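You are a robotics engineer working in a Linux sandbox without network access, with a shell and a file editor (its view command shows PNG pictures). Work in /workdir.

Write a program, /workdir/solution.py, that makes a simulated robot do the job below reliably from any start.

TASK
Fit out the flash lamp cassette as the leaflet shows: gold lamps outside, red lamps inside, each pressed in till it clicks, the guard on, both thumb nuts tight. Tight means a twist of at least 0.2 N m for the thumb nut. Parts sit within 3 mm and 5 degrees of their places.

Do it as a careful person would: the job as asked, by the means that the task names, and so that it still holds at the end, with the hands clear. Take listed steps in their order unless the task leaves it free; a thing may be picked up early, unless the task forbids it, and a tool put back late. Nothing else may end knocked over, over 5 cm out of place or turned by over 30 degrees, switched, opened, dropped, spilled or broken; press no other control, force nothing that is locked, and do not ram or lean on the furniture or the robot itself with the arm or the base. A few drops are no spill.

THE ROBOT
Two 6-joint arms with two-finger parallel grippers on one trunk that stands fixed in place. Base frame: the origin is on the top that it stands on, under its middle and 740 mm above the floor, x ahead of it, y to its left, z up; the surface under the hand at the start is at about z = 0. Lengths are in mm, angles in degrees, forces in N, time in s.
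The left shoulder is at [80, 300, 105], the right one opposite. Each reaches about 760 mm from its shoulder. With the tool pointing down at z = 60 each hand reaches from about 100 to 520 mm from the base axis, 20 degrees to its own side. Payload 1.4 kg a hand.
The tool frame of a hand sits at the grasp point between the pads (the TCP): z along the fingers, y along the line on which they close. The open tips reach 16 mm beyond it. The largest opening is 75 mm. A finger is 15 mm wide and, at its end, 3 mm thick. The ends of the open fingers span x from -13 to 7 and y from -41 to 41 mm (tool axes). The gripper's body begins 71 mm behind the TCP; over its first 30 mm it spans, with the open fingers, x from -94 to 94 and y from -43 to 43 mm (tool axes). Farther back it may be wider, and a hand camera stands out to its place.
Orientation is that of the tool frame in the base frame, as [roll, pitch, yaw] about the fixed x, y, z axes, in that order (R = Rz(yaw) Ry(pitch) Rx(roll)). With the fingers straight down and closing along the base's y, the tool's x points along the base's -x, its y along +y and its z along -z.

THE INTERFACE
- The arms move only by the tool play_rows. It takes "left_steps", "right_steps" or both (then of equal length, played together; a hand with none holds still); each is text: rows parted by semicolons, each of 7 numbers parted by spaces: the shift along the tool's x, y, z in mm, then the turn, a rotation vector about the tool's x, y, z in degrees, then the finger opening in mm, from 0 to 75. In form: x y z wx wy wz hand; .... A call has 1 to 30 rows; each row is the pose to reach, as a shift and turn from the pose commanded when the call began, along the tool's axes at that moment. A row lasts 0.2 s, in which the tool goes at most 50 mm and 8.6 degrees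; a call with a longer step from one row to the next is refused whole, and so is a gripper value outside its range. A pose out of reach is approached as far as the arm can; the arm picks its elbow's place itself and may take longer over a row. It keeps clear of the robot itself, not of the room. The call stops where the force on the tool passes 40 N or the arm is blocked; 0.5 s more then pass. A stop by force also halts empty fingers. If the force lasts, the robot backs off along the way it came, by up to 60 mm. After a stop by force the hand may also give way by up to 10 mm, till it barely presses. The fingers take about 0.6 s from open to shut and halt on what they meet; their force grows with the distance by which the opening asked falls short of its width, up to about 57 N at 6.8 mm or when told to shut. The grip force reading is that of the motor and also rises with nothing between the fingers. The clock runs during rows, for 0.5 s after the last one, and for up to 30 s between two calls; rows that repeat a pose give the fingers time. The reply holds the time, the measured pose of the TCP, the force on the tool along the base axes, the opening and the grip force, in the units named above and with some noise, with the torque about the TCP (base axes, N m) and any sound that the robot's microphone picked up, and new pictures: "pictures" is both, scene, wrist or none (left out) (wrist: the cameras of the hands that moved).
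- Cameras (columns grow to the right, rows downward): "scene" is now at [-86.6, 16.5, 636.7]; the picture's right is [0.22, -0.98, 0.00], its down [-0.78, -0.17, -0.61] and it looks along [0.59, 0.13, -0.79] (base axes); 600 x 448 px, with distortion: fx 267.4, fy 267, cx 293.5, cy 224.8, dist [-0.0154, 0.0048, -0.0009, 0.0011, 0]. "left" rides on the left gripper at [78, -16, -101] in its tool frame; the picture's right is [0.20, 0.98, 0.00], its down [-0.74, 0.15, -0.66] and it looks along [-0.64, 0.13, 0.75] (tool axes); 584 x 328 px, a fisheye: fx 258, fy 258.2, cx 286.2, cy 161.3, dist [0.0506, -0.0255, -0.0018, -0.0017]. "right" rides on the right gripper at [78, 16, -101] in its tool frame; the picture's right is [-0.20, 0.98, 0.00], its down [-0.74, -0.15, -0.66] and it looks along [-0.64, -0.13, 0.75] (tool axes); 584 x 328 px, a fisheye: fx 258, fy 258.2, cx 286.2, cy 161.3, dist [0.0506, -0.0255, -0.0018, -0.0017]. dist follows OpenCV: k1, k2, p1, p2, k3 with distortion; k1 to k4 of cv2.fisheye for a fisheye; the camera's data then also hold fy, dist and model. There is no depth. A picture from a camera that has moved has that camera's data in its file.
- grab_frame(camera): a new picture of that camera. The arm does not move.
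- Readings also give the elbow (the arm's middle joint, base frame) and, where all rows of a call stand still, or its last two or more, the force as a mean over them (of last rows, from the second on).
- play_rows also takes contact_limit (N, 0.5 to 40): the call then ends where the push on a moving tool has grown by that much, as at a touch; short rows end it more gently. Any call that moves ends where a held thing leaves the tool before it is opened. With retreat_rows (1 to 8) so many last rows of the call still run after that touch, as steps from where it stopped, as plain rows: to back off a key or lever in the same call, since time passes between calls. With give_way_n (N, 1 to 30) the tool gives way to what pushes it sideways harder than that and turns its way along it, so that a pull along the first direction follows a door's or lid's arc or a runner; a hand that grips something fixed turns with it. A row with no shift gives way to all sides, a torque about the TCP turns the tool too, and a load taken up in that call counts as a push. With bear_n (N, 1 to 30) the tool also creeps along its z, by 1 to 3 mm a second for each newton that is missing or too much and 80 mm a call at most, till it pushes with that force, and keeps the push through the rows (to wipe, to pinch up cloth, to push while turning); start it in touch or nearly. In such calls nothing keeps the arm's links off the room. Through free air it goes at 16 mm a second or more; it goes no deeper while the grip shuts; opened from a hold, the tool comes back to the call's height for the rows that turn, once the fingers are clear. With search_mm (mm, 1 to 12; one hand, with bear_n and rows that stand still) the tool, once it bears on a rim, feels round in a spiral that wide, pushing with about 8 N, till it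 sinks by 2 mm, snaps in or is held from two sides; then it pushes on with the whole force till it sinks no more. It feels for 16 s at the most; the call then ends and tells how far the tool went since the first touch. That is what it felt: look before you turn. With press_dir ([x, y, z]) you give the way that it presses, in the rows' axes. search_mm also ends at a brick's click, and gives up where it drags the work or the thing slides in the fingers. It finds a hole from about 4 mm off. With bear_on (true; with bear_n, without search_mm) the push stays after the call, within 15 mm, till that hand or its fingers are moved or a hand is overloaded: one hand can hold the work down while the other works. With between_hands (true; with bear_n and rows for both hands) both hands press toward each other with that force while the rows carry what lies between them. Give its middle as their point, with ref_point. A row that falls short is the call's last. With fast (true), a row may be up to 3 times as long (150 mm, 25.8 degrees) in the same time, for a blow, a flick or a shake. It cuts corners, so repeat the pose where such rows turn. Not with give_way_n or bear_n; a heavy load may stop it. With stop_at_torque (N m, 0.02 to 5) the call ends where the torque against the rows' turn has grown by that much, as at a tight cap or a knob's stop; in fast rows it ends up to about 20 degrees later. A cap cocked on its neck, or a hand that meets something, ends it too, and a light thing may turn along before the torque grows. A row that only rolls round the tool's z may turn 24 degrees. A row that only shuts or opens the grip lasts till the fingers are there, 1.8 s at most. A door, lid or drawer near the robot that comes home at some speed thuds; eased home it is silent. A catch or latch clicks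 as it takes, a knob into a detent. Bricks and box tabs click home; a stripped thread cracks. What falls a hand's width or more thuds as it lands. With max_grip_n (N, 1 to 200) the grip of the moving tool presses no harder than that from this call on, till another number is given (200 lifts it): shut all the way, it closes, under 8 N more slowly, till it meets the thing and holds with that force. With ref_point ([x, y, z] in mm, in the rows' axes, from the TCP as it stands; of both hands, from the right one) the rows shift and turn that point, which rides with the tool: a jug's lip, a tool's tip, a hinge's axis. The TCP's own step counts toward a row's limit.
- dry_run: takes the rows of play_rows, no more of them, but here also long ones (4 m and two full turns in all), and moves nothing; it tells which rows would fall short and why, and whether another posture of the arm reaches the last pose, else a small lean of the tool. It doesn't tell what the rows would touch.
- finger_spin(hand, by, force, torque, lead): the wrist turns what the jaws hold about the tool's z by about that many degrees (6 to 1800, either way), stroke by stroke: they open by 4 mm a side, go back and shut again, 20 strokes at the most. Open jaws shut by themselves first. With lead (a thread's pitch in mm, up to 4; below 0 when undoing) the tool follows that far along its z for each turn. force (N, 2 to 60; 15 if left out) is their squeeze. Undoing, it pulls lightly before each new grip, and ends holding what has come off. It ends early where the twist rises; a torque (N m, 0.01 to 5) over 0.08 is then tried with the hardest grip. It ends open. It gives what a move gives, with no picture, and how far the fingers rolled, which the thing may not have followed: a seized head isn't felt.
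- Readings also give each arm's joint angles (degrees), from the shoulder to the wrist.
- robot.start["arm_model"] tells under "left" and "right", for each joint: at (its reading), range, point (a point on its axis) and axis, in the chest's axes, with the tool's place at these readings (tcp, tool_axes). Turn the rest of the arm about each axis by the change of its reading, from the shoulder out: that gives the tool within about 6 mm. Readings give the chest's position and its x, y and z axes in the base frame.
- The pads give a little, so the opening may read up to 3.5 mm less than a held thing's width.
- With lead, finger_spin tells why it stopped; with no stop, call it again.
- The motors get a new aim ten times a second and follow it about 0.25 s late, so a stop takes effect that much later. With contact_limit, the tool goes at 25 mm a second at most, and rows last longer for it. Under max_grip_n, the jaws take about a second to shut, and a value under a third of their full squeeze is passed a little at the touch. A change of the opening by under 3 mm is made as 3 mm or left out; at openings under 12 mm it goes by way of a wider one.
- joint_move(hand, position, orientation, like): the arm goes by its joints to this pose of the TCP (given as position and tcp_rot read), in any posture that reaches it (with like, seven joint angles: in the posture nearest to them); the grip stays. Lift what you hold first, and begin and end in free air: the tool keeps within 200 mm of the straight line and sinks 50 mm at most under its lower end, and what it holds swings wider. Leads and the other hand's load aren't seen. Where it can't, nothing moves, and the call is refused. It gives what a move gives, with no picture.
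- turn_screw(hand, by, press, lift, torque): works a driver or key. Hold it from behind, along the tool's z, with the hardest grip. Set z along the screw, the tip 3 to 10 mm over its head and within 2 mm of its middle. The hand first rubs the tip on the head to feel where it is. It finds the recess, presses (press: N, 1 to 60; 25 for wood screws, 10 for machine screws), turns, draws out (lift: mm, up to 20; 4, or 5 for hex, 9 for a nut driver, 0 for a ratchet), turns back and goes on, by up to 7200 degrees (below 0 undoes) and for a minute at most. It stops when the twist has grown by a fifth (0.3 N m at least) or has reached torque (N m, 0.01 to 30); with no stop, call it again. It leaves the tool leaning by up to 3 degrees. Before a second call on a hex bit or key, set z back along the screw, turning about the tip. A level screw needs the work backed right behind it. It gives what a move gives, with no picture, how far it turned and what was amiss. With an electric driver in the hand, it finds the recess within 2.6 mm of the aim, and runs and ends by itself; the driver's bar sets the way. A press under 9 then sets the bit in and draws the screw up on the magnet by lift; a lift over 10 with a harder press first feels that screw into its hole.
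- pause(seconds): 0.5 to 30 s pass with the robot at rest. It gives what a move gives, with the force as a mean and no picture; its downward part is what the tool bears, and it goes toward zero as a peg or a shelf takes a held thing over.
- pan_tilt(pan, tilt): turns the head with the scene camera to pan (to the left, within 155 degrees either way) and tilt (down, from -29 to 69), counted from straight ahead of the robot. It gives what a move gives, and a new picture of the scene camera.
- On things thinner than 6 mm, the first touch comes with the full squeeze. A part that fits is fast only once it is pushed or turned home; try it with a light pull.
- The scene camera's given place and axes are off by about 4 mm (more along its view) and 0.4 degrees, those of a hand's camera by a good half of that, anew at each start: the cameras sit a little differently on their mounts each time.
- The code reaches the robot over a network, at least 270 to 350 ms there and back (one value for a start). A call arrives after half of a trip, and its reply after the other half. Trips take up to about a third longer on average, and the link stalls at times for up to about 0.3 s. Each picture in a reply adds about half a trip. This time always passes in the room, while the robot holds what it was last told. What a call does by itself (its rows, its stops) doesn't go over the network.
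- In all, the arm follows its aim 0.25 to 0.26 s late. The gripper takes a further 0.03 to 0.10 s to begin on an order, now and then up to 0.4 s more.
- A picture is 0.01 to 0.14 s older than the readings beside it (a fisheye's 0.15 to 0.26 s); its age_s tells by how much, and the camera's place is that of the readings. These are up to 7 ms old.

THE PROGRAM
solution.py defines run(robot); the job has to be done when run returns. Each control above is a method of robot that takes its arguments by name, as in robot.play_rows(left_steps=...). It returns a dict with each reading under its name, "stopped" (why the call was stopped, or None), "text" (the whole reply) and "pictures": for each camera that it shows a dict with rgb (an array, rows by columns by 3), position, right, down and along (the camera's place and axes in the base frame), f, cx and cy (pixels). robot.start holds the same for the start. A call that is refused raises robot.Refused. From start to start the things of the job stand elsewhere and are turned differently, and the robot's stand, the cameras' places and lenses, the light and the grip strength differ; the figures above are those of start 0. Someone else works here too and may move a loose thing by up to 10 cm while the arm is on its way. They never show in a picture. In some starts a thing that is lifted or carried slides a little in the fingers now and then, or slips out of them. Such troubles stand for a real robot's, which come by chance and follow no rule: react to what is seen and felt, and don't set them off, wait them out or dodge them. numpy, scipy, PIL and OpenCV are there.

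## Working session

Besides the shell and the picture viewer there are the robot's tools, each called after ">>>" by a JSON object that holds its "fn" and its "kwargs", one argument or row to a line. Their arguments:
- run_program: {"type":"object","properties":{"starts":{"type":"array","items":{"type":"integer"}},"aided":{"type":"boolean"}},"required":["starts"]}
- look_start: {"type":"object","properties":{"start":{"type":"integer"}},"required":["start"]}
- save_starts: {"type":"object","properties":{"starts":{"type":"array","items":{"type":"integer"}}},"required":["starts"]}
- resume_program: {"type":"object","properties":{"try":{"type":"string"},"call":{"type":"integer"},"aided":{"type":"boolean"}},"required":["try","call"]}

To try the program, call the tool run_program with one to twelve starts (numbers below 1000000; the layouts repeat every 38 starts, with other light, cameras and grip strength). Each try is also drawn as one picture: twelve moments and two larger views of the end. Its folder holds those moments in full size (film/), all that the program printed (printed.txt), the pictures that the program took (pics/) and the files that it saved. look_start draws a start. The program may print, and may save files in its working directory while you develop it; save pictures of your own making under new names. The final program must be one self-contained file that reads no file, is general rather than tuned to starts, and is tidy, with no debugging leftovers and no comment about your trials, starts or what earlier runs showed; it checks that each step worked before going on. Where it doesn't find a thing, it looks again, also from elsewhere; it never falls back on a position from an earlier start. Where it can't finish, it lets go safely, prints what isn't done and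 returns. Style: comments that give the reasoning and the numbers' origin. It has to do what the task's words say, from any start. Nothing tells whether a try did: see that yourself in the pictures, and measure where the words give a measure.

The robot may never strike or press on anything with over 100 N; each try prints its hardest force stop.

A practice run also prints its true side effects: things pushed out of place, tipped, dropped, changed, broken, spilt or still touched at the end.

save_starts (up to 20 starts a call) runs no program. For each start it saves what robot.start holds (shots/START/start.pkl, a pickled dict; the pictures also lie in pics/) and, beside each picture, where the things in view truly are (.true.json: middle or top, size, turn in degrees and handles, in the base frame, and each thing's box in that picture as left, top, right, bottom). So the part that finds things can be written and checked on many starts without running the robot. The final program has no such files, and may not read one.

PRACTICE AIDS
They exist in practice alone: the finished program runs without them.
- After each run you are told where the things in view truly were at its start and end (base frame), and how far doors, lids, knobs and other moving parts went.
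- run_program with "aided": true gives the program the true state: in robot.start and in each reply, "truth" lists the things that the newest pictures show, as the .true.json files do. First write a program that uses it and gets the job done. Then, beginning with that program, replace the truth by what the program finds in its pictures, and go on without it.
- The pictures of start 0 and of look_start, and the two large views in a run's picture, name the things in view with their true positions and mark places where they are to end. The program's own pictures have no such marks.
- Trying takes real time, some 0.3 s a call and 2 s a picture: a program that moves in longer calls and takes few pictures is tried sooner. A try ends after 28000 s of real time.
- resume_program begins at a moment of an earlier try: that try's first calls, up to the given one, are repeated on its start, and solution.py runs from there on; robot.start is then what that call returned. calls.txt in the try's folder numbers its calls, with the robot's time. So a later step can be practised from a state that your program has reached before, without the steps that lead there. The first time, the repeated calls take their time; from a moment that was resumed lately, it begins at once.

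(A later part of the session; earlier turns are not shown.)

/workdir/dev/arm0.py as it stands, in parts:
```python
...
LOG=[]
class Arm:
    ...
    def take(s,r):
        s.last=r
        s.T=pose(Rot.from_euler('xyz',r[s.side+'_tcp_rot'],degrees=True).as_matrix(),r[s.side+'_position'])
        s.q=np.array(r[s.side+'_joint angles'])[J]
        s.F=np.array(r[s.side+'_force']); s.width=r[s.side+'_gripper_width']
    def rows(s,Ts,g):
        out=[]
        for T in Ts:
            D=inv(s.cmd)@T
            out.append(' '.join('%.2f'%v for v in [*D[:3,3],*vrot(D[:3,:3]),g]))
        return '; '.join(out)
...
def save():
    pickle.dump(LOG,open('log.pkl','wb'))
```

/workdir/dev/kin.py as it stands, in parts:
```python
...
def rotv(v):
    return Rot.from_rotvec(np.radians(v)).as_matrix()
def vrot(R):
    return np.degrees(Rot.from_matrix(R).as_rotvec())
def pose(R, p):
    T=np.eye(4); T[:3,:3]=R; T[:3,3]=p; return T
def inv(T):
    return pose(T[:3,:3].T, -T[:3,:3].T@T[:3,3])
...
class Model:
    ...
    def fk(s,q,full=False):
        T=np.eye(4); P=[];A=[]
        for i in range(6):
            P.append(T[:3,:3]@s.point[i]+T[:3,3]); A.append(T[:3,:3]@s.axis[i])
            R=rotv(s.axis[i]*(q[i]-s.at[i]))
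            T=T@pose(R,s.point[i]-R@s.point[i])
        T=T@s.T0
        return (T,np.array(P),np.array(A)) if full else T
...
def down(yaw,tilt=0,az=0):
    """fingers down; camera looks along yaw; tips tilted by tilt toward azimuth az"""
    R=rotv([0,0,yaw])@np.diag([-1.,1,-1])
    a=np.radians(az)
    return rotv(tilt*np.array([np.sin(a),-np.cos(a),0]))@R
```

View /workdir/v/a.png

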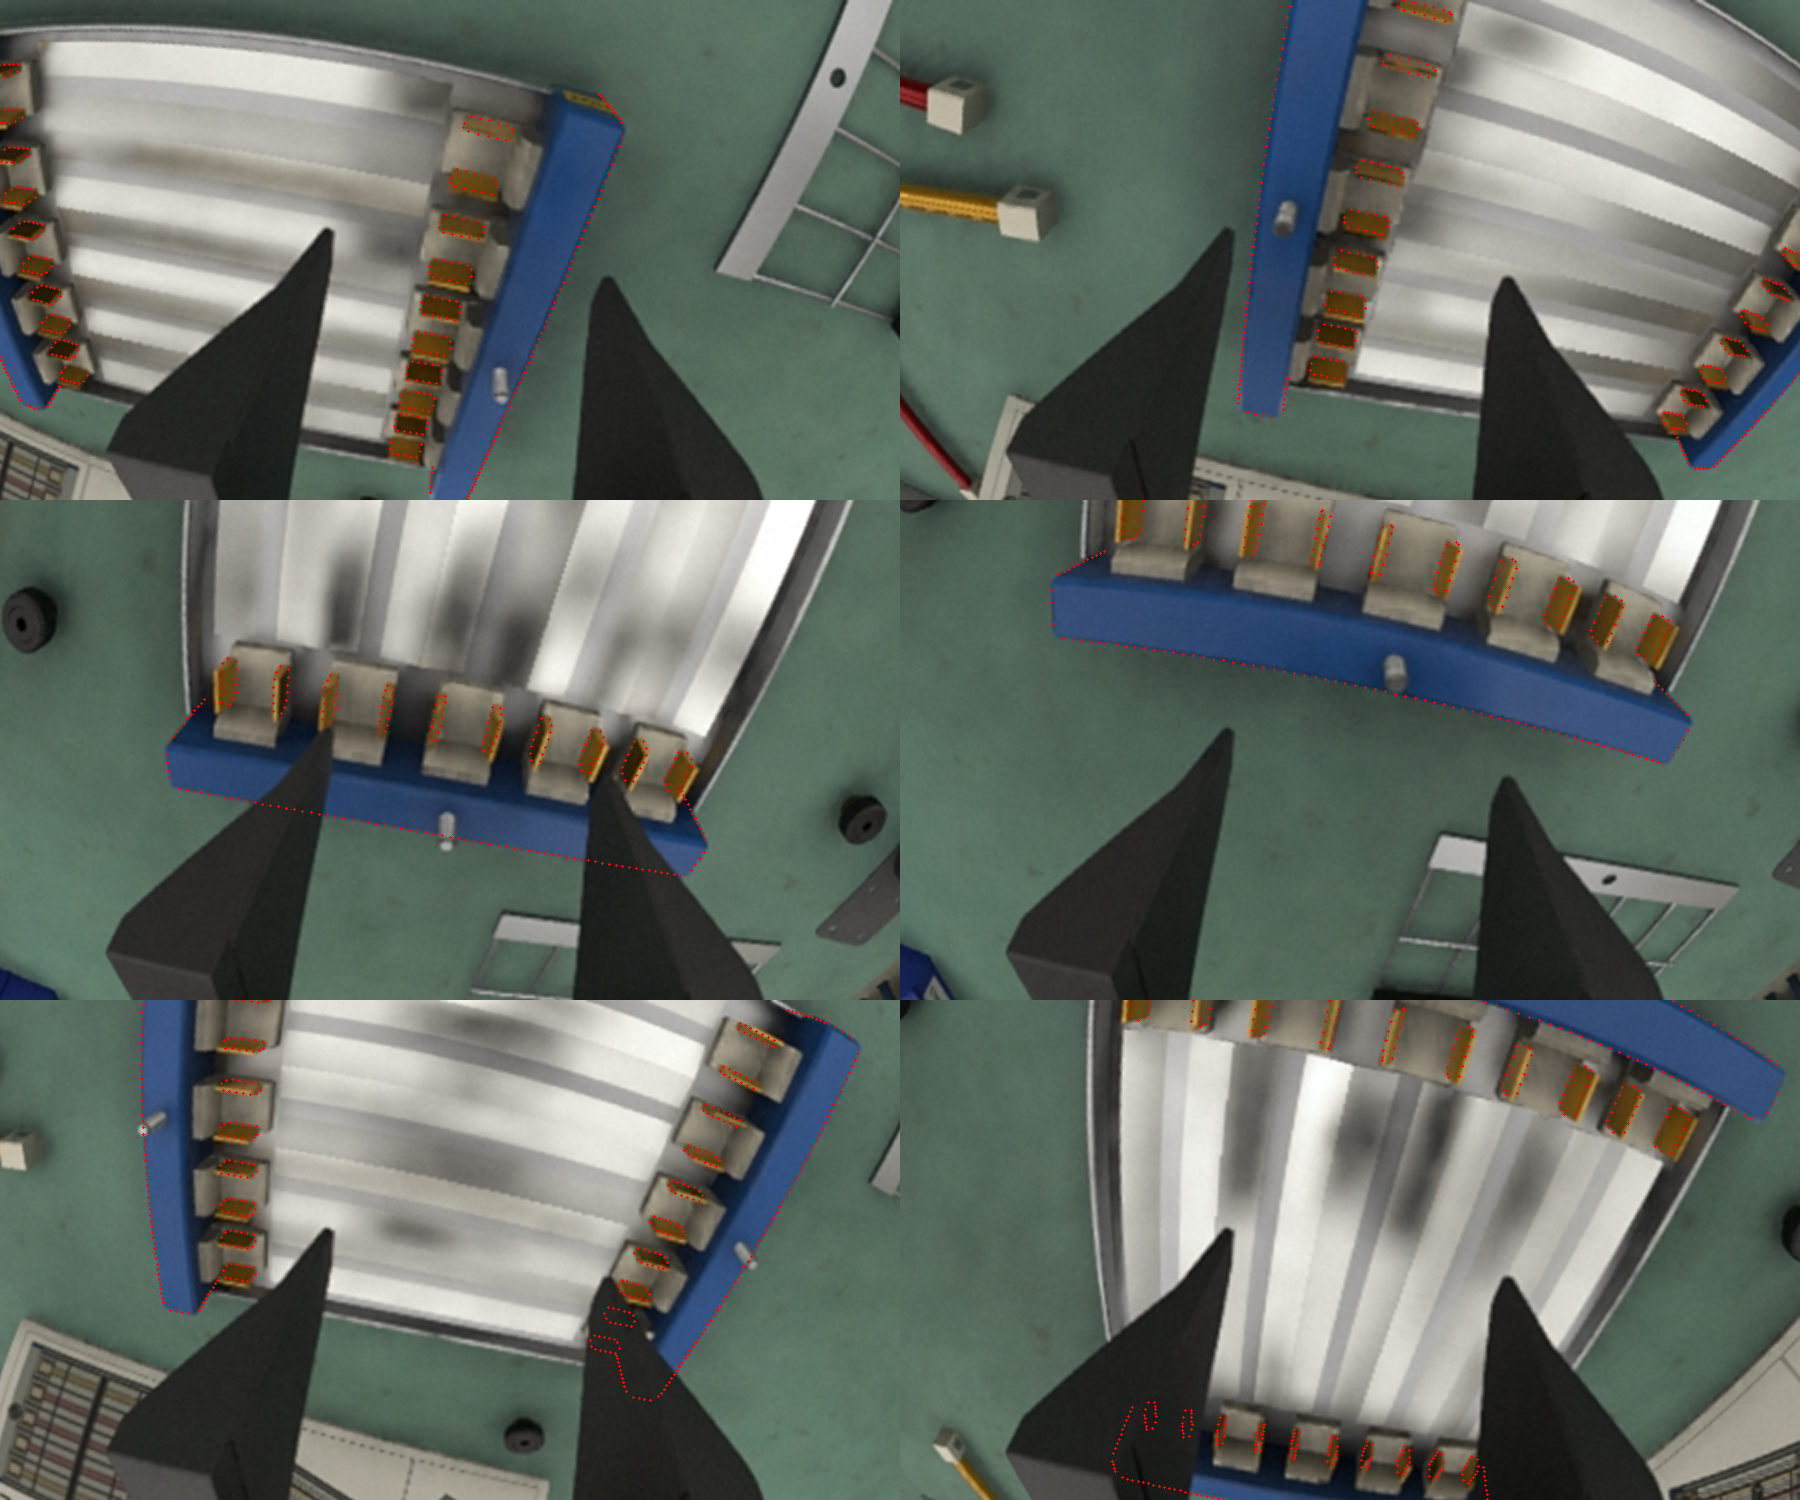

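```bash
cd /workdir; cat > dev/kin2.py <<'E'
class Kin:
    def __init__(s,start,side):
        s.m=m=Model(start,side); s.lim=m.range
        T,P,A=m.fk([0,0,90,0,90,0],True)
        s.base=P[0,:2]; s.sh=np.array([P[1,0]-P[0,0],P[1,2]]); s.up=P[2,2]-P[1,2]
        f=(P[3]-P[2])[[0,2]]; s.fore=np.linalg.norm(f); s.bend=np.degrees(np.arctan2(f[1],f[0]))
        s.link=P[4,0]-P[3,0]; s.off=T[:3,:3].T@(T[:3,3]-[P[4,0],P[4,1],P[3,2]])
        s.sg=np.sign([A[0,2],A[4,2],A[5,0]])
    def ik(s,T):
        T=np.asarray(T); R=T[...,:3,:3]; W=T[...,:3,3]-R@s.off
        dx,dy=W[...,0]-s.base[0],W[...,1]-s.base[1]; a=np.arctan2(dy,dx); r=np.hypot(dx,dy)
        er=np.stack([np.cos(a),np.sin(a),0*a],-1); et=np.stack([-np.sin(a),np.cos(a),0*a],-1); z=R[...,2]
        side=np.arcsin(np.clip((z*et).sum(-1),-1,1)); dip=np.arctan2(-z[...,2],(z*er).sum(-1))
        u=r-s.link*np.cos(dip)-s.sh[0]; v=W[...,2]+s.link*np.sin(dip)-s.sh[1]; d=np.hypot(u,v)
        with np.errstate(invalid='ignore'):
            q2=np.pi/2-np.arctan2(v,u)-np.arccos((s.up**2+d*d-s.fore**2)/(2*s.up*d))
            q3=np.pi-np.arccos((s.up**2+s.fore**2-d*d)/(2*s.up*s.fore))+np.radians(s.bend)
        q4=dip-(q2+q3-np.pi/2)
        upv=er*np.sin(dip)[...,None]; upv[...,2]+=np.cos(dip)
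        roll=np.arctan2(-(R[...,1]*upv).sum(-1)*-1,-(R[...,0]*upv).sum(-1))
        q=np.degrees(np.stack([a*s.sg[0],q2,q3,q4,side*s.sg[1],roll*s.sg[2]],-1)); q[...,4]+=90
        return q
    def margin(s,q):
        return np.nan_to_num(np.minimum(q-s.lim[:,0],s.lim[:,1]-q).min(-1),nan=-99)
E
cat > dev/t4.py <<'E'
import pickle,sys
exec(open('dev/kin.py').read()); exec(open('dev/kin2.py').read())
np.set_printoptions(precision=2,suppress=True,linewidth=200)
for st in (0,25,11):
  d=pickle.load(open(f'shots/{st}/start.pkl','rb'))
  for side in ('left','right'):
    k=Kin(d,side); print(d['chest position'],k.base,k.sh,k.up,k.fore,k.bend,k.link,k.off,k.sg)
    q=np.array([20,30,60,50,70,40.]); print(k.ik(k.m.fk(q)))
L=pickle.load(open('runs/003_start0/log.pkl','rb')); d=pickle.load(open(f'shots/0/start.pkl','rb'));k=Kin(d,'left')
for n,p,r in L[:25:2]:
    T=pose(Rot.from_euler('xyz',r['left_tcp_rot'],degrees=True).as_matrix(),r['left_position']); q=np.array(r['left_joint angles'])[J]
    Cm=pose(np.array([p['right'],p['down'],p['along']]).T,p['position']); M=inv(T)@Cm
    print(k.ik(T)-q,k.m.fk(q)[:3,3]-T[:3,3],M[:3,3],vrot(M[:3,:3]))
E
python3 dev/t4.py
```

```text
[-0.0, -0.1, 105.0] [ 60.  299.9] [ 20. 105.] 264.06788296509296 252.2161358166012 13.750495280183124 74.06227659412275 [ 44.     0.01 166.25] [-1.  1. -1.]
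[20.   30.   60.01 49.99 70.   40.  ]
[-0.0, -0.1, 105.0] [  60.  -300.1] [ 20. 105.] 264.08546686828004 252.16936498150355 13.751628568507883 74.01673671543017 [ 43.96   0.03 166.32] [ 1. -1.  1.]
[20.01 29.98 60.03 49.99 70.01 40.01]
[-0.2, -0.1, 105.0] [ 59.8 299.9] [ 20.02 105.  ] 264.0814244983639 252.2069901944464 13.761861746407542 73.99416760897088 [ 44.02   0.05 166.34] [-1.  1. -1.]
[20.   30.   59.99 50.   70.   40.  ]
[-0.2, -0.1, 105.0] [  59.8 -300.1] [ 20. 105.] 264.0388791017716 252.18522348186005 13.766927589134852 73.99193653490914 [ 44.02  -0.03 166.27] [ 1. -1.  1.]
[20.01 30.01 59.98 50.   70.   40.  ]
[-0.1, -0.0, 105.0] [ 59.9 300. ] [ 20. 105.] 264.01474718213984 252.3033288487068 13.751503583916485 73.94713704353597 [ 44.03  -0.02 166.35] [-1.  1. -1.]
[20.   30.   60.   50.01 70.01 39.99]
[-0.1, -0.0, 105.0] [  59.9 -300. ] [ 20. 105.] 264.0363642164575 252.25593948777828 13.774652497671173 74.03873001150907 [ 44.01   0.03 166.34] [ 1. -1.  1.]
[20.   29.98 60.02 49.99 70.   40.  ]
[-0.03 -0.04 -0.03  0.02 -0.06 -0.03] [-0.03 -0.05 -0.35] [  79.   -15.7 -100.6] [-34.44 -28.04  74.72]
[-0.    0.    0.04 -0.03 -0.   -0.  ] [ 0.07 -0.    0.18] [  79.46  -15.5  -100.64] [-34.33 -27.96  74.75]
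[-0.04  0.01 -0.04 -0.01 -0.06 -0.04] [-0.26  0.02 -0.15] [  78.75  -16.18 -100.02] [-34.43 -28.14  74.73]
[-0.04  0.03  0.02 -0.06 -0.02 -0.04] [-0.2  -0.15  0.25] [  77.59  -15.49 -100.43] [-34.33 -28.07  74.7 ]
[ 0.03  0.08 -0.02 -0.    0.04  0.03] [-0.14  0.05  0.35] [  77.11  -15.26 -100.63] [-34.18 -28.14  74.56]
[ 0.01 -0.09  0.12 -0.09 -0.02  0.01] [0.15 0.11 0.02] [  77.67  -14.98 -101.23] [-34.12 -27.87  74.81]
[-0.    0.01  0.13 -0.1   0.05 -0.  ] [ 0.03 -0.22  0.55] [  79.47  -16.94 -100.43] [-34.39 -27.91  74.55]
[ 0.04 -0.04 -0.05  0.04 -0.01  0.04] [-0.05  0.26 -0.41] [  79.24  -16.93 -100.24] [-34.31 -27.92  74.74]
[ 0.04  0.12 -0.08  0.08  0.07 -0.02] [-0.02  0.13  0.54] [  77.98  -15.15 -100.53] [-34.53 -28.16  74.59]
[-0.05 -0.17  0.37 -0.2  -0.01  0.03] [-0.17 -0.39  0.14] [  78.97  -15.61 -101.05] [-34.42 -28.08  74.73]
[ 0.02  0.06 -0.1   0.02  0.05  0.03] [-0.22 -0.28 -0.09] [  78.13  -15.19 -100.61] [-34.33 -28.14  74.73]
[-0.08 -0.02 -0.1   0.    0.03 -0.04] [ 0.44 -0.71 -0.52] [  77.41  -15.78 -100.5 ] [-34.31 -28.14  74.68]
[ 0.08  0.01 -0.06  0.08  0.04 -0.02] [-0.2   0.05 -0.2 ] [  78.98  -15.34 -100.48] [-34.4  -28.    74.63]
```

```bash
cd /workdir; cat > dev/e2.py <<'E'
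def jgo(A,K,T,g=75,hold=3,**kw):
    q0=K.ik(A.cmd); q1=K.ik(T)
    qs=np.linspace(q0,q1,200); Ts=[K.m.fk(q) for q in qs[::4]]+[T]
    out=[]; last=A.cmd
    for i,X in enumerate(Ts[:-1]):
        Y=Ts[i+1]
        if np.linalg.norm(Y[:3,3]-last[:3,3])>45 or np.linalg.norm(vrot(last[:3,:3].T@Y[:3,:3]))>8.2: out.append(X); last=X
    out+=[T]*(hold+1)
    while out:
        part,out=out[:30],out[30:]
        r=A.r.play_rows(**{A.side+'_steps':A.rows(part,g)},**(kw if not out else {}))
        A.cmd=part[-1]; A.take(r)
        if r['stopped']: print('STOP',r['text'])
    return r
def run(robot):
    rng=np.random.default_rng(1)
    c=[t for t in robot.start['truth'] if t['name']=='lamp cassette'][0]
    C=pose(rotv([0,0,c['yaw']]),[*c['centre'][:2],0])
    for side in ('left','right'):
        A=Arm(robot,side); K=Kin(robot.start,side); home=A.cmd.copy(); n=0
        while n<26:
            p=C[:3,3]+[rng.uniform(-110,70),rng.uniform(-110,110),rng.uniform(85,170)]
            az=np.degrees(np.arctan2(*(p[:2]-K.base)[::-1]))
            T=pose(down(az+rng.uniform(-110,110),rng.uniform(0,35),az+rng.uniform(-60,60)),p)
            q=K.ik(T)
            if K.margin(q)<4 or p[0]>490: continue
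            cam=T@np.array([78,0,-101,1]); 
            v=(C[:3,3]+[0,0,20]-cam[:3]); v/=np.linalg.norm(v); v=T[:3,:3].T@v
            ang=np.degrees(np.arctan2(-v[0],v[2]))
            if not(10<ang<40) or abs(v[1])>0.4: continue
            if min(K.m.fk(x)[2,3] for x in np.linspace(K.ik(A.cmd),q,8))<83: continue
            r=jgo(A,K,T,pictures='wrist'); n+=1
            LOG.append((side,r['pictures'][side],{**{k:v for k,v in r.items() if k!='pictures'},'cmd':T,'C':C}))
            s=f'{side} err {A.T[:3,3]-T[:3,3]}'
            if n<6:
                for _ in range(4):
                    A.take(robot.pause(seconds=0.5)); s+=f' {A.T[:3,3]-T[:3,3]}'
                r=robot.grab_frame(camera=side)
                LOG.append((side,r['pictures'][side],{**{k:v for k,v in A.last.items() if k!='pictures'},'cmd':T,'C':C}))
            print(s)
        jgo(A,K,home)
    save()
E
cat dev/kin.py dev/kin2.py dev/arm0.py dev/e2.py > solution.py
```

```text
(no output)
```

>>> {"fn": "run_program", "kwargs": {
  "starts": [14,6,30,48],
  "aided": true
}}

```text
start 14: the program ran to its end; ended at 281 s after 106 calls; force stops 0; side effects: none; picture: runs/004_start14/film.png
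truly, at the start (base frame, mm): lamp cassette middle [385.0, 21.0, 27.0], turned -85.0 degrees; lamp guard middle [309.0, 326.0, 10.0], turned -90.0 degrees; quartz lamp middle [332.0, -329.0, 9.0], turned -97.0 degrees; quartz lamp middle [191.0, -415.0, 9.0], turned 46.0 degrees; quartz lamp middle [392.0, -274.0, 9.0], turned -89.0 degrees; quartz lamp middle [495.0, -363.0, 9.0], turned -91.0 degrees; quartz lamp middle [549.0, -265.0, 9.0], turned -94.0 degrees; thumb nut middle [133.0, 93.0, 9.0], turned 3.0 degrees; thumb nut middle [215.0, 70.0, 9.0], turned -171.0 degrees; terminal block middle [666.0, -558.0, 12.0], turned 98.0 degrees; terminal block middle [666.0, 559.0, 12.0], turned 95.0 degrees; leaflet middle [696.0, 1.0, 133.0], turned -89.0 degrees; terminal block middle [718.0, -550.0, 12.0], turned 91.0 degrees; parts bin middle [719.0, -560.0, 38.0], turned -86.0 degrees; terminal block middle [719.0, 565.0, 12.0], turned 92.0 degrees; parts bin middle [719.0, 560.0, 38.0], turned -86.0 degrees
truly, at the end (base frame, mm): lamp cassette middle [385.0, 21.0, 27.0], turned -85.0 degrees; lamp guard middle [309.0, 326.0, 10.0], turned -90.0 degrees; quartz lamp middle [332.0, -329.0, 9.0], turned -97.0 degrees; quartz lamp middle [191.0, -415.0, 9.0], turned 46.0 degrees; quartz lamp middle [392.0, -274.0, 9.0], turned -89.0 degrees; quartz lamp middle [495.0, -363.0, 9.0], turned -91.0 degrees; quartz lamp middle [549.0, -265.0, 9.0], turned -94.0 degrees; thumb nut middle [133.0, 93.0, 9.0], turned 3.0 degrees; thumb nut middle [215.0, 70.0, 9.0], turned -171.0 degrees; terminal block middle [666.0, -558.0, 12.0], turned 98.0 degrees; terminal block middle [666.0, 559.0, 12.0], turned 95.0 degrees; leaflet middle [696.0, 1.0, 133.0], turned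 -89.0 degrees; terminal block middle [718.0, -550.0, 12.0], turned 91.0 degrees; parts bin middle [719.0, -560.0, 38.0], turned -86.0 degrees; terminal block middle [719.0, 565.0, 12.0], turned 92.0 degrees; parts bin middle [719.0, 560.0, 38.0], turned -86.0 degrees
left err [-0.4  0.3 -0.8] [-0.4  0.3 -0.8] [-0.4  0.3 -0.8] [-0.4  0.3 -0.8] [-0.4  0.2 -0.8]
left err [-0.3 -0.2 -0.4] [-0.3 -0.2 -0.4] [-0.3 -0.2 -0.3] [-0.2 -0.2 -0.3] [-0.2 -0.2 -0.3]
left err [-0.6  0.7  2.1] [-0.6  0.6  2.1] [-0.6  0.6  2.1] [-0.7  0.6  2.1] [-0.7  0.6  2.1]
left err [ 1.6 -0.4 -1. ] [ 1.6 -0.4 -1. ] [ 1.6 -0.4 -1. ] [ 1.6 -0.4 -1.1] [ 1.6 -0.3 -1.1]
left err [ 0.6  1.6 -0.4] [ 0.6  1.5 -0.4] [ 0.6  1.5 -0.4] [ 0.6  1.5 -0.4] [ 0.6  1.4 -0.4]
left err [-0.7  1.3  1.6]
left err [-0.3 -0.  -1. ]
left err [-0.4  1.1  1.4]
left err [-0.9  0.  -1. ]
left err [-1.5  0.1  1. ]
left err [ 1.5  0.7 -0.6]
left err [0.7 1.7 1.3]
left err [ 0.  -0.5 -2.1]
left err [-1.6 -0.  -0. ]
left err [-1.7 -1.   0.2]
left err [ 0.6 -1.4 -1. ]
left err [-0.2  1.2 -0.2]
left err [-0.6 -0.4  0.1]
left err [ 0.8 -0.5  0.3]
left err [0.3 2.3 0.5]
left err [-1.  -0.4  0.9]
left err [-0.9  0.2 -1.5]
left err [-2.   0.7  0.8]
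left err [-0.4  0.1 -0.8]
left err [0.6 1.3 0.2]
left err [-0.4  0.4 -1.2]
right err [-0.3 -0.5 -2.1] [-0.3 -0.5 -2. ] [-0.3 -0.5 -2. ] [-0.2 -0.5 -1.9] [-0.2 -0.4 -1.9]
right err [-0.4 -0.4 -0.3] [-0.4 -0.4 -0.3] [-0.4 -0.4 -0.3] [-0.4 -0.3 -0.3] [-0.4 -0.3 -0.2]
right err [-0.8 -0.3  1.1] [-0.8 -0.3  1.1] [-0.8 -0.2  1.1] [-0.8 -0.2  1.1] [-0.8 -0.2  1.1]
right err [ 0.1  0.4 -2.1] [ 0.1  0.4 -2.1] [ 0.1  0.4 -2. ] [ 0.1  0.4 -2. ] [ 0.1  0.4 -2. ]
right err [-1.   0.4  0.2] [-1.   0.4  0.2] [-1.   0.4  0.2] [-1.   0.4  0.2] [-1.   0.4  0.2]
right err [-0.  -0.1  1.3]
right err [ 0.2 -1.  -3.1]
right err [0.1 0.8 0.7]
right err [-0.2 -0.1 -1.3]
right err [-0.   0.  -2.2]
right err [-0.3 -1.1  0.6]
right err [-0.1  0.9 -2. ]
right err [0.4 0.1 0.2]
right err [-1.9  0.8  0.3]
right err [-0.4 -0.6  0.2]
right err [ 0.6  0.3 -2. ]
right err [0.7 0.7 0.6]
right err [-0.5 -0.8 -2.4]
right err [ 0.4 -0.3  0.1]
right err [-0.7 -0.   0.3]
right err [ 0.1 -0.5 -3. ]
right err [ 0.8 -0.1 -1.4]
right err [-1.7 -0.9  0.1]
right err [-1.4 -0.5  0.7]
right err [ 0.3  1.1 -3.9]
right err [ 0.9 -0.4 -1.3]

start 6: the program ran to its end; ended at 296 s after 107 calls; force stops 0; side effects: none; picture: runs/004_start6/film.png
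truly, at the start (base frame, mm): lamp cassette middle [409.0, 8.0, 27.0], turned 175.0 degrees; lamp guard middle [327.0, 367.0, 10.0], turned 78.0 degrees; quartz lamp middle [140.0, -76.0, 9.0], turned -72.0 degrees; quartz lamp middle [217.0, -404.0, 9.0], turned 69.0 degrees; quartz lamp middle [328.0, -272.0, 9.0], turned -78.0 degrees; quartz lamp middle [571.0, -320.0, 9.0], turned -49.0 degrees; quartz lamp middle [468.0, -307.0, 9.0], turned -91.0 degrees; thumb nut middle [327.0, 165.0, 9.0], turned 67.0 degrees; thumb nut middle [168.0, 84.0, 9.0], turned 19.0 degrees; terminal block middle [666.0, 559.0, 12.0], turned 95.0 degrees; leaflet middle [685.0, 27.0, 133.0], turned -94.0 degrees; terminal block middle [666.0, -558.0, 12.0], turned 98.0 degrees; terminal block middle [718.0, -550.0, 12.0], turned 91.0 degrees; terminal block middle [719.0, 565.0, 12.0], turned 92.0 degrees; parts bin middle [719.0, 560.0, 38.0], turned -86.0 degrees; parts bin middle [719.0, -560.0, 38.0], turned -86.0 degrees
truly, at the end (base frame, mm): lamp cassette middle [409.0, 8.0, 27.0], turned 175.0 degrees; lamp guard middle [327.0, 367.0, 10.0], turned 78.0 degrees; quartz lamp middle [140.0, -76.0, 9.0], turned -72.0 degrees; quartz lamp middle [217.0, -404.0, 9.0], turned 69.0 degrees; quartz lamp middle [328.0, -272.0, 9.0], turned -78.0 degrees; quartz lamp middle [571.0, -320.0, 9.0], turned -49.0 degrees; quartz lamp middle [468.0, -307.0, 9.0], turned -91.0 degrees; thumb nut middle [327.0, 165.0, 9.0], turned 67.0 degrees; thumb nut middle [168.0, 84.0, 9.0], turned 19.0 degrees; leaflet middle [685.0, 27.0, 133.0], turned -94.0 degrees; terminal block middle [666.0, 559.0, 12.0], turned 95.0 degrees; terminal block middle [666.0, -558.0, 12.0], turned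 98.0 degrees; terminal block middle [718.0, -550.0, 12.0], turned 91.0 degrees; terminal block middle [719.0, 565.0, 12.0], turned 92.0 degrees; parts bin middle [719.0, 560.0, 38.0], turned -86.0 degrees; parts bin middle [719.0, -560.0, 38.0], turned -86.0 degrees
left err [-0.9  0.4 -2.3] [-0.9  0.4 -2.3] [-0.9  0.4 -2.3] [-0.9  0.4 -2.3] [-0.9  0.4 -2.2]
left err [ 0.2 -0.3  0.5] [ 0.3 -0.3  0.4] [ 0.3 -0.3  0.4] [ 0.3 -0.3  0.4] [ 0.3 -0.3  0.4]
left err [-0.6 -0.4 -1.1] [-0.6 -0.4 -1.1] [-0.6 -0.4 -1.1] [-0.6 -0.4 -1.1] [-0.6 -0.4 -1. ]
left err [-0.4  0.4  0.9] [-0.4  0.4  0.9] [-0.4  0.4  0.9] [-0.4  0.4  0.9] [-0.4  0.4  0.9]
left err [-0.5  0.2  1. ] [-0.5  0.2  1. ] [-0.5  0.1  1. ] [-0.5  0.1  1. ] [-0.5  0.1  1. ]
left err [ 0.1 -0.3 -1.2]
left err [ 0.1  0.3 -1.5]
left err [-0.5 -0.5  0.5]
left err [-0.6  0.2 -1.7]
left err [-0.3 -2.  -0.4]
left err [-1.  -1.8  1.7]
left err [-1.2 -0.6 -1.3]
left err [-1.6  1.3  1.1]
left err [-0.  -2.  -0.4]
left err [-0.8 -0.2 -0.7]
left err [1.  1.5 1.7]
left err [ 0.3 -2.6  1.2]
left err [-1.2  0.6 -2.9]
left err [-2.  -0.5  2.8]
left err [-0.1  0.1 -2.7]
left err [1.2 0.8 1.6]
left err [-0.1  0.6 -2.2]
left err [-2.4 -1.1  0.1]
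left err [ 0.1 -0.6 -0.8]
left err [-0.1  1.9  0.8]
left err [-0.4  0.5 -1.7]
right err [-0.5  0.6  2.1] [-0.5  0.7  2.1] [-0.4  0.7  2.1] [-0.4  0.7  2.1] [-0.4  0.7  2.1]
right err [ 0.6 -0.1 -2.5] [ 0.5 -0.1 -2.4] [ 0.5 -0.1 -2.4] [ 0.5 -0.1 -2.4] [ 0.5 -0.1 -2.4]
right err [-1.1  0.6  0.9] [-1.1  0.6  0.9] [-1.1  0.6  0.9] [-1.1  0.6  0.9] [-1.1  0.6  0.9]
right err [-0.  -0.5  0.6] [-0.  -0.5  0.7] [-0.  -0.5  0.7] [-0.  -0.4  0.7] [-0.  -0.4  0.7]
right err [ 0.9  0.1 -2.3] [ 0.9  0.1 -2.3] [ 0.9  0.1 -2.3] [ 0.9  0.1 -2.3] [ 0.9  0.1 -2.3]
right err [-0.5 -0.2  2.8]
right err [ 0.3  0.2 -2.3]
right err [ 0.1  0.7 -1.5]
right err [ 0.4 -0.7  2.7]
right err [-0.6 -0.2 -1.8]
right err [ 0.6 -0.2 -0.2]
right err [-1.6 -0.2 -0.2]
right err [-0.8  0.5  1.1]
right err [ 0.2  0.1 -2.2]
right err [-0.5  0.3  0.9]
right err [-0.7  0.1 -2.2]
right err [ 0.9 -0.5  1.2]
right err [-1.   0.3  0.3]
right err [-0.1  0.  -2.1]
right err [ 0.9 -1.  -1.2]
right err [ 0.4 -0.5  0.2]
right err [-0.  -1.6 -0.6]
right err [ 0.1 -0.2 -1. ]
right err [-0.5 -0.5 -4.4]
right err [ 1.6 -1.5 -1.6]
right err [ 0.3 -0.3 -2. ]

start 30: the program ran to its end; ended at 298 s after 107 calls; force stops 0; side effects: none; picture: runs/004_start30/film.png
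truly, at the start (base frame, mm): lamp cassette middle [316.0, -25.0, 27.0], turned 11.0 degrees; lamp guard middle [291.0, 341.0, 10.0], turned -10.0 degrees; quartz lamp middle [341.0, -338.0, 9.0], turned -86.0 degrees; quartz lamp middle [232.0, -329.0, 9.0], turned -97.0 degrees; quartz lamp middle [409.0, -279.0, 9.0], turned -89.0 degrees; quartz lamp middle [512.0, -309.0, 9.0], turned -79.0 degrees; quartz lamp middle [454.0, -314.0, 9.0], turned -86.0 degrees; thumb nut middle [97.0, 49.0, 9.0], turned 177.0 degrees; thumb nut middle [530.0, 178.0, 9.0], turned -93.0 degrees; leaflet middle [686.0, -105.0, 133.0], turned -90.0 degrees; terminal block middle [666.0, -558.0, 12.0], turned 98.0 degrees; terminal block middle [666.0, 559.0, 12.0], turned 95.0 degrees; terminal block middle [718.0, -550.0, 12.0], turned 91.0 degrees; parts bin middle [719.0, -560.0, 38.0], turned -86.0 degrees; terminal block middle [719.0, 565.0, 12.0], turned 92.0 degrees; parts bin middle [719.0, 560.0, 38.0], turned -86.0 degrees
truly, at the end (base frame, mm): lamp cassette middle [316.0, -25.0, 27.0], turned 11.0 degrees; lamp guard middle [291.0, 341.0, 10.0], turned -10.0 degrees; quartz lamp middle [341.0, -338.0, 9.0], turned -86.0 degrees; quartz lamp middle [232.0, -329.0, 9.0], turned -97.0 degrees; quartz lamp middle [409.0, -279.0, 9.0], turned -89.0 degrees; quartz lamp middle [512.0, -309.0, 9.0], turned -79.0 degrees; quartz lamp middle [454.0, -314.0, 9.0], turned -86.0 degrees; thumb nut middle [97.0, 49.0, 9.0], turned 177.0 degrees; thumb nut middle [530.0, 178.0, 9.0], turned -93.0 degrees; leaflet middle [686.0, -105.0, 133.0], turned -90.0 degrees; terminal block middle [666.0, 559.0, 12.0], turned 95.0 degrees; terminal block middle [666.0, -558.0,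 12.0], turned 98.0 degrees; terminal block middle [718.0, -550.0, 12.0], turned 91.0 degrees; terminal block middle [719.0, 565.0, 12.0], turned 92.0 degrees; parts bin middle [719.0, 560.0, 38.0], turned -86.0 degrees; parts bin middle [719.0, -560.0, 38.0], turned -86.0 degrees
left err [-1.2  0.4 -2. ] [-1.3  0.4 -2. ] [-1.3  0.4 -2. ] [-1.3  0.4 -2. ] [-1.3  0.4 -2. ]
left err [-0.4  1.2 -1.2] [-0.4  1.2 -1.2] [-0.4  1.2 -1.2] [-0.4  1.2 -1.2] [-0.4  1.2 -1.2]
left err [-0.7  2.4  0.6] [-0.7  2.4  0.6] [-0.7  2.4  0.6] [-0.7  2.3  0.6] [-0.7  2.3  0.6]
left err [-1.4 -2.6  3.7] [-1.4 -2.6  3.7] [-1.4 -2.6  3.7] [-1.4 -2.5  3.7] [-1.4 -2.5  3.6]
left err [-0.5  0.4  1.7] [-0.5  0.4  1.7] [-0.5  0.4  1.7] [-0.5  0.4  1.7] [-0.5  0.4  1.7]
left err [-1.4  1.5 -0.6]
left err [ 1.2 -0.8  0.6]
left err [-1.2  0.4  1.3]
left err [-1.4  0.4 -1.3]
left err [-0.3 -0.1  0.6]
left err [ 1.7 -2.9 -0.8]
left err [ 1.3 -0.1  0.2]
left err [ 0.6 -0.7 -2.2]
left err [-0.2 -0.1  3.1]
left err [-1.3 -1.4  1.3]
left err [-0.7 -0.4  0.1]
left err [ 0.7 -0.6  2.4]
left err [-1.2  0.4 -0.8]
left err [-0.1  0.3 -0.5]
left err [ 0.8 -1.   2.4]
left err [ 0.4 -1.5 -0.1]
left err [-1.   1.6  1.4]
left err [-1.  -1.5 -0.7]
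left err [ 0.7  0.3 -0.7]
left err [0.6 0.2 0.1]
left err [-0.1  0.8 -1.2]
right err [ 0.8 -3.  -0.6] [ 0.7 -3.  -0.6] [ 0.7 -3.  -0.6] [ 0.7 -3.  -0.6] [ 0.7 -3.  -0.6]
right err [-2.1  2.1  0.5] [-2.1  2.   0.5] [-2.1  2.   0.5] [-2.1  2.   0.4] [-2.   1.9  0.4]
right err [ 0.5  0.5 -1.6] [ 0.4  0.5 -1.6] [ 0.4  0.5 -1.6] [ 0.4  0.5 -1.6] [ 0.4  0.4 -1.6]
right err [ 0.2 -0.3  0.1] [ 0.2 -0.3  0.1] [ 0.2 -0.3  0.2] [ 0.3 -0.3  0.2] [ 0.3 -0.2  0.2]
right err [-1.8  1.3 -0.7] [-1.8  1.3 -0.6] [-1.8  1.3 -0.6] [-1.8  1.3 -0.6] [-1.8  1.2 -0.6]
right err [-0.8  0.4 -0.9]
right err [-0.8 -0.9  1.2]
right err [-2.3  1.   0.6]
right err [ 0.4 -1.1  1.8]
right err [-1.2  1.5  1.2]
right err [0.5 1.1 2.5]
right err [ 0.6 -0.3 -1. ]
right err [-0.  -0.3  0.8]
right err [ 1.6 -0.5 -0.4]
right err [ 1.3  0.7 -0.4]
right err [ 0.3  0.1 -0.6]
right err [-1.3 -1.   1.9]
right err [0.2 1.4 0.7]
right err [ 0.1 -0.  -0.1]
right err [-0.9  1.  -0.8]
right err [0.5 0.6 1.5]
right err [ 1.5  0.5 -1.4]
right err [-0.4  0.6 -0.1]
right err [ 1.   0.1 -0.3]
right err [-1.1 -1.6 -1. ]
right err [-0.   0.5  1.3]

start 48: the program ran to its end; ended at 287 s after 106 calls; force stops 0; side effects: none; picture: runs/004_start48/film.png
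truly, at the start (base frame, mm): lamp cassette middle [365.0, 18.0, 27.0], turned -88.0 degrees; lamp guard middle [428.0, 371.0, 10.0], turned -90.0 degrees; quartz lamp middle [315.0, -324.0, 9.0], turned 77.0 degrees; quartz lamp middle [150.0, 67.0, 9.0], turned 85.0 degrees; quartz lamp middle [399.0, -282.0, 9.0], turned -94.0 degrees; quartz lamp middle [658.0, -238.0, 9.0], turned -150.0 degrees; quartz lamp middle [486.0, -278.0, 9.0], turned -114.0 degrees; thumb nut middle [197.0, 342.0, 9.0], turned 147.0 degrees; leaflet middle [674.0, 115.0, 133.0], turned -86.0 degrees; terminal block middle [666.0, -508.0, 12.0], turned 98.0 degrees; terminal block middle [718.0, -500.0, 12.0], turned 91.0 degrees; parts bin middle [719.0, -510.0, 38.0], turned -86.0 degrees; terminal block middle [770.0, -516.0, 12.0], turned 97.0 degrees
truly, at the end (base frame, mm): lamp cassette middle [365.0, 18.0, 27.0], turned -88.0 degrees; lamp guard middle [428.0, 371.0, 10.0], turned -90.0 degrees; quartz lamp middle [315.0, -324.0, 9.0], turned 77.0 degrees; quartz lamp middle [150.0, 67.0, 9.0], turned 85.0 degrees; quartz lamp middle [399.0, -282.0, 9.0], turned -94.0 degrees; quartz lamp middle [658.0, -238.0, 9.0], turned -150.0 degrees; quartz lamp middle [486.0, -278.0, 9.0], turned -114.0 degrees; thumb nut middle [197.0, 342.0, 9.0], turned 147.0 degrees; leaflet middle [674.0, 115.0, 133.0], turned -86.0 degrees; terminal block middle [666.0, -508.0, 12.0], turned 98.0 degrees; terminal block middle [718.0, -500.0, 12.0], turned 91.0 degrees; parts bin middle [719.0, -510.0, 38.0], turned -86.0 degrees; terminal block middle [770.0, -516.0, 12.0], turned 97.0 degrees
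left err [ 0.5  1.1 -2. ] [ 0.5  1.  -1.9] [ 0.5  1.  -1.9] [ 0.5  1.  -1.8] [ 0.6  0.9 -1.8]
left err [-0.2  0.   0.5] [-0.1  0.1  0.5] [-0.1  0.1  0.5] [-0.1  0.1  0.5] [-0.1  0.1  0.5]
left err [-0.6  1.5  1. ] [-0.6  1.5  1. ] [-0.6  1.4  1. ] [-0.6  1.4  1. ] [-0.6  1.4  1. ]
left err [ 0.4  0.3 -0.4] [ 0.4  0.3 -0.4] [ 0.4  0.3 -0.4] [ 0.4  0.3 -0.4] [ 0.4  0.4 -0.5]
left err [ 0.6  0.9 -0.1] [ 0.6  0.9 -0.1] [ 0.7  0.9 -0.1] [ 0.7  0.9 -0.1] [ 0.7  0.9 -0.1]
left err [-0.5  1.7  1.2]
left err [ 0.6 -0.1 -1.8]
left err [0.4 1.1 0.3]
left err [ 0.   0.2 -1.4]
left err [-0.3 -0.3  0.2]
left err [ 1.   0.1 -1.1]
left err [1.8 1.7 0.8]
left err [-0.5 -0.1 -1. ]
left err [-1.   0.8  0.3]
left err [-0.2 -0.1 -1. ]
left err [ 0.7  0.3 -1.3]
left err [1.  1.1 0.4]
left err [-0.5 -1.7  0.1]
left err [ 1.2 -0.4  0.5]
left err [1.9 0.4 0.2]
left err [-0.5 -1.4  1. ]
left err [-0.1  0.3 -1.7]
left err [-0.7 -0.1  1.2]
left err [ 0.5 -0.1 -1.3]
left err [1.  0.7 0.3]
left err [ 1.   0.5 -1.7]
right err [ 0.  -0.8  0.9] [ 0.  -0.7  0.8] [ 0.  -0.7  0.8] [-0.1 -0.7  0.8] [-0.1 -0.7  0.8]
right err [ 0.9 -0.7 -1.3] [ 0.9 -0.7 -1.3] [ 0.8 -0.7 -1.3] [ 0.8 -0.7 -1.3] [ 0.8 -0.7 -1.3]
right err [-2.1  0.1  0.5] [-2.1  0.1  0.5] [-2.   0.1  0.5] [-2.   0.1  0.5] [-2.   0.1  0.6]
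right err [ 0.4 -0.8 -1.4] [ 0.4 -0.8 -1.4] [ 0.3 -0.8 -1.4] [ 0.3 -0.8 -1.4] [ 0.3 -0.8 -1.4]
right err [-0.1 -0.8  0.8] [-0.1 -0.8  0.8] [-0.1 -0.7  0.8] [-0.1 -0.7  0.8] [-0.1 -0.7  0.8]
right err [ 0.2  1.  -1.1]
right err [-0.8  0.1  0.1]
right err [-1.4  0.4  0.5]
right err [-0.4 -0.9  1.7]
right err [-0.3 -0.9 -2. ]
right err [-1.2  0.1  1. ]
right err [ 1.1  0.1 -1.9]
right err [ 0.3  0.1 -1.2]
right err [-1.1 -0.7  1.6]
right err [-0.9  1.  -1.5]
right err [0.1 0.3 1.6]
right err [-1.6 -0.2  0.5]
right err [-0.9  0.3  1.1]
right err [ 0.3  0.  -1.7]
right err [0.4 1.5 1.2]
right err [-0.8  0.4 -2.1]
right err [0.6 0.2 1. ]
right err [-0.7  0.2  0.4]
right err [ 0.3  0.1 -2.7]
right err [ 0.8  0.6 -0.5]
right err [-1.4 -0.4  0.8]
```

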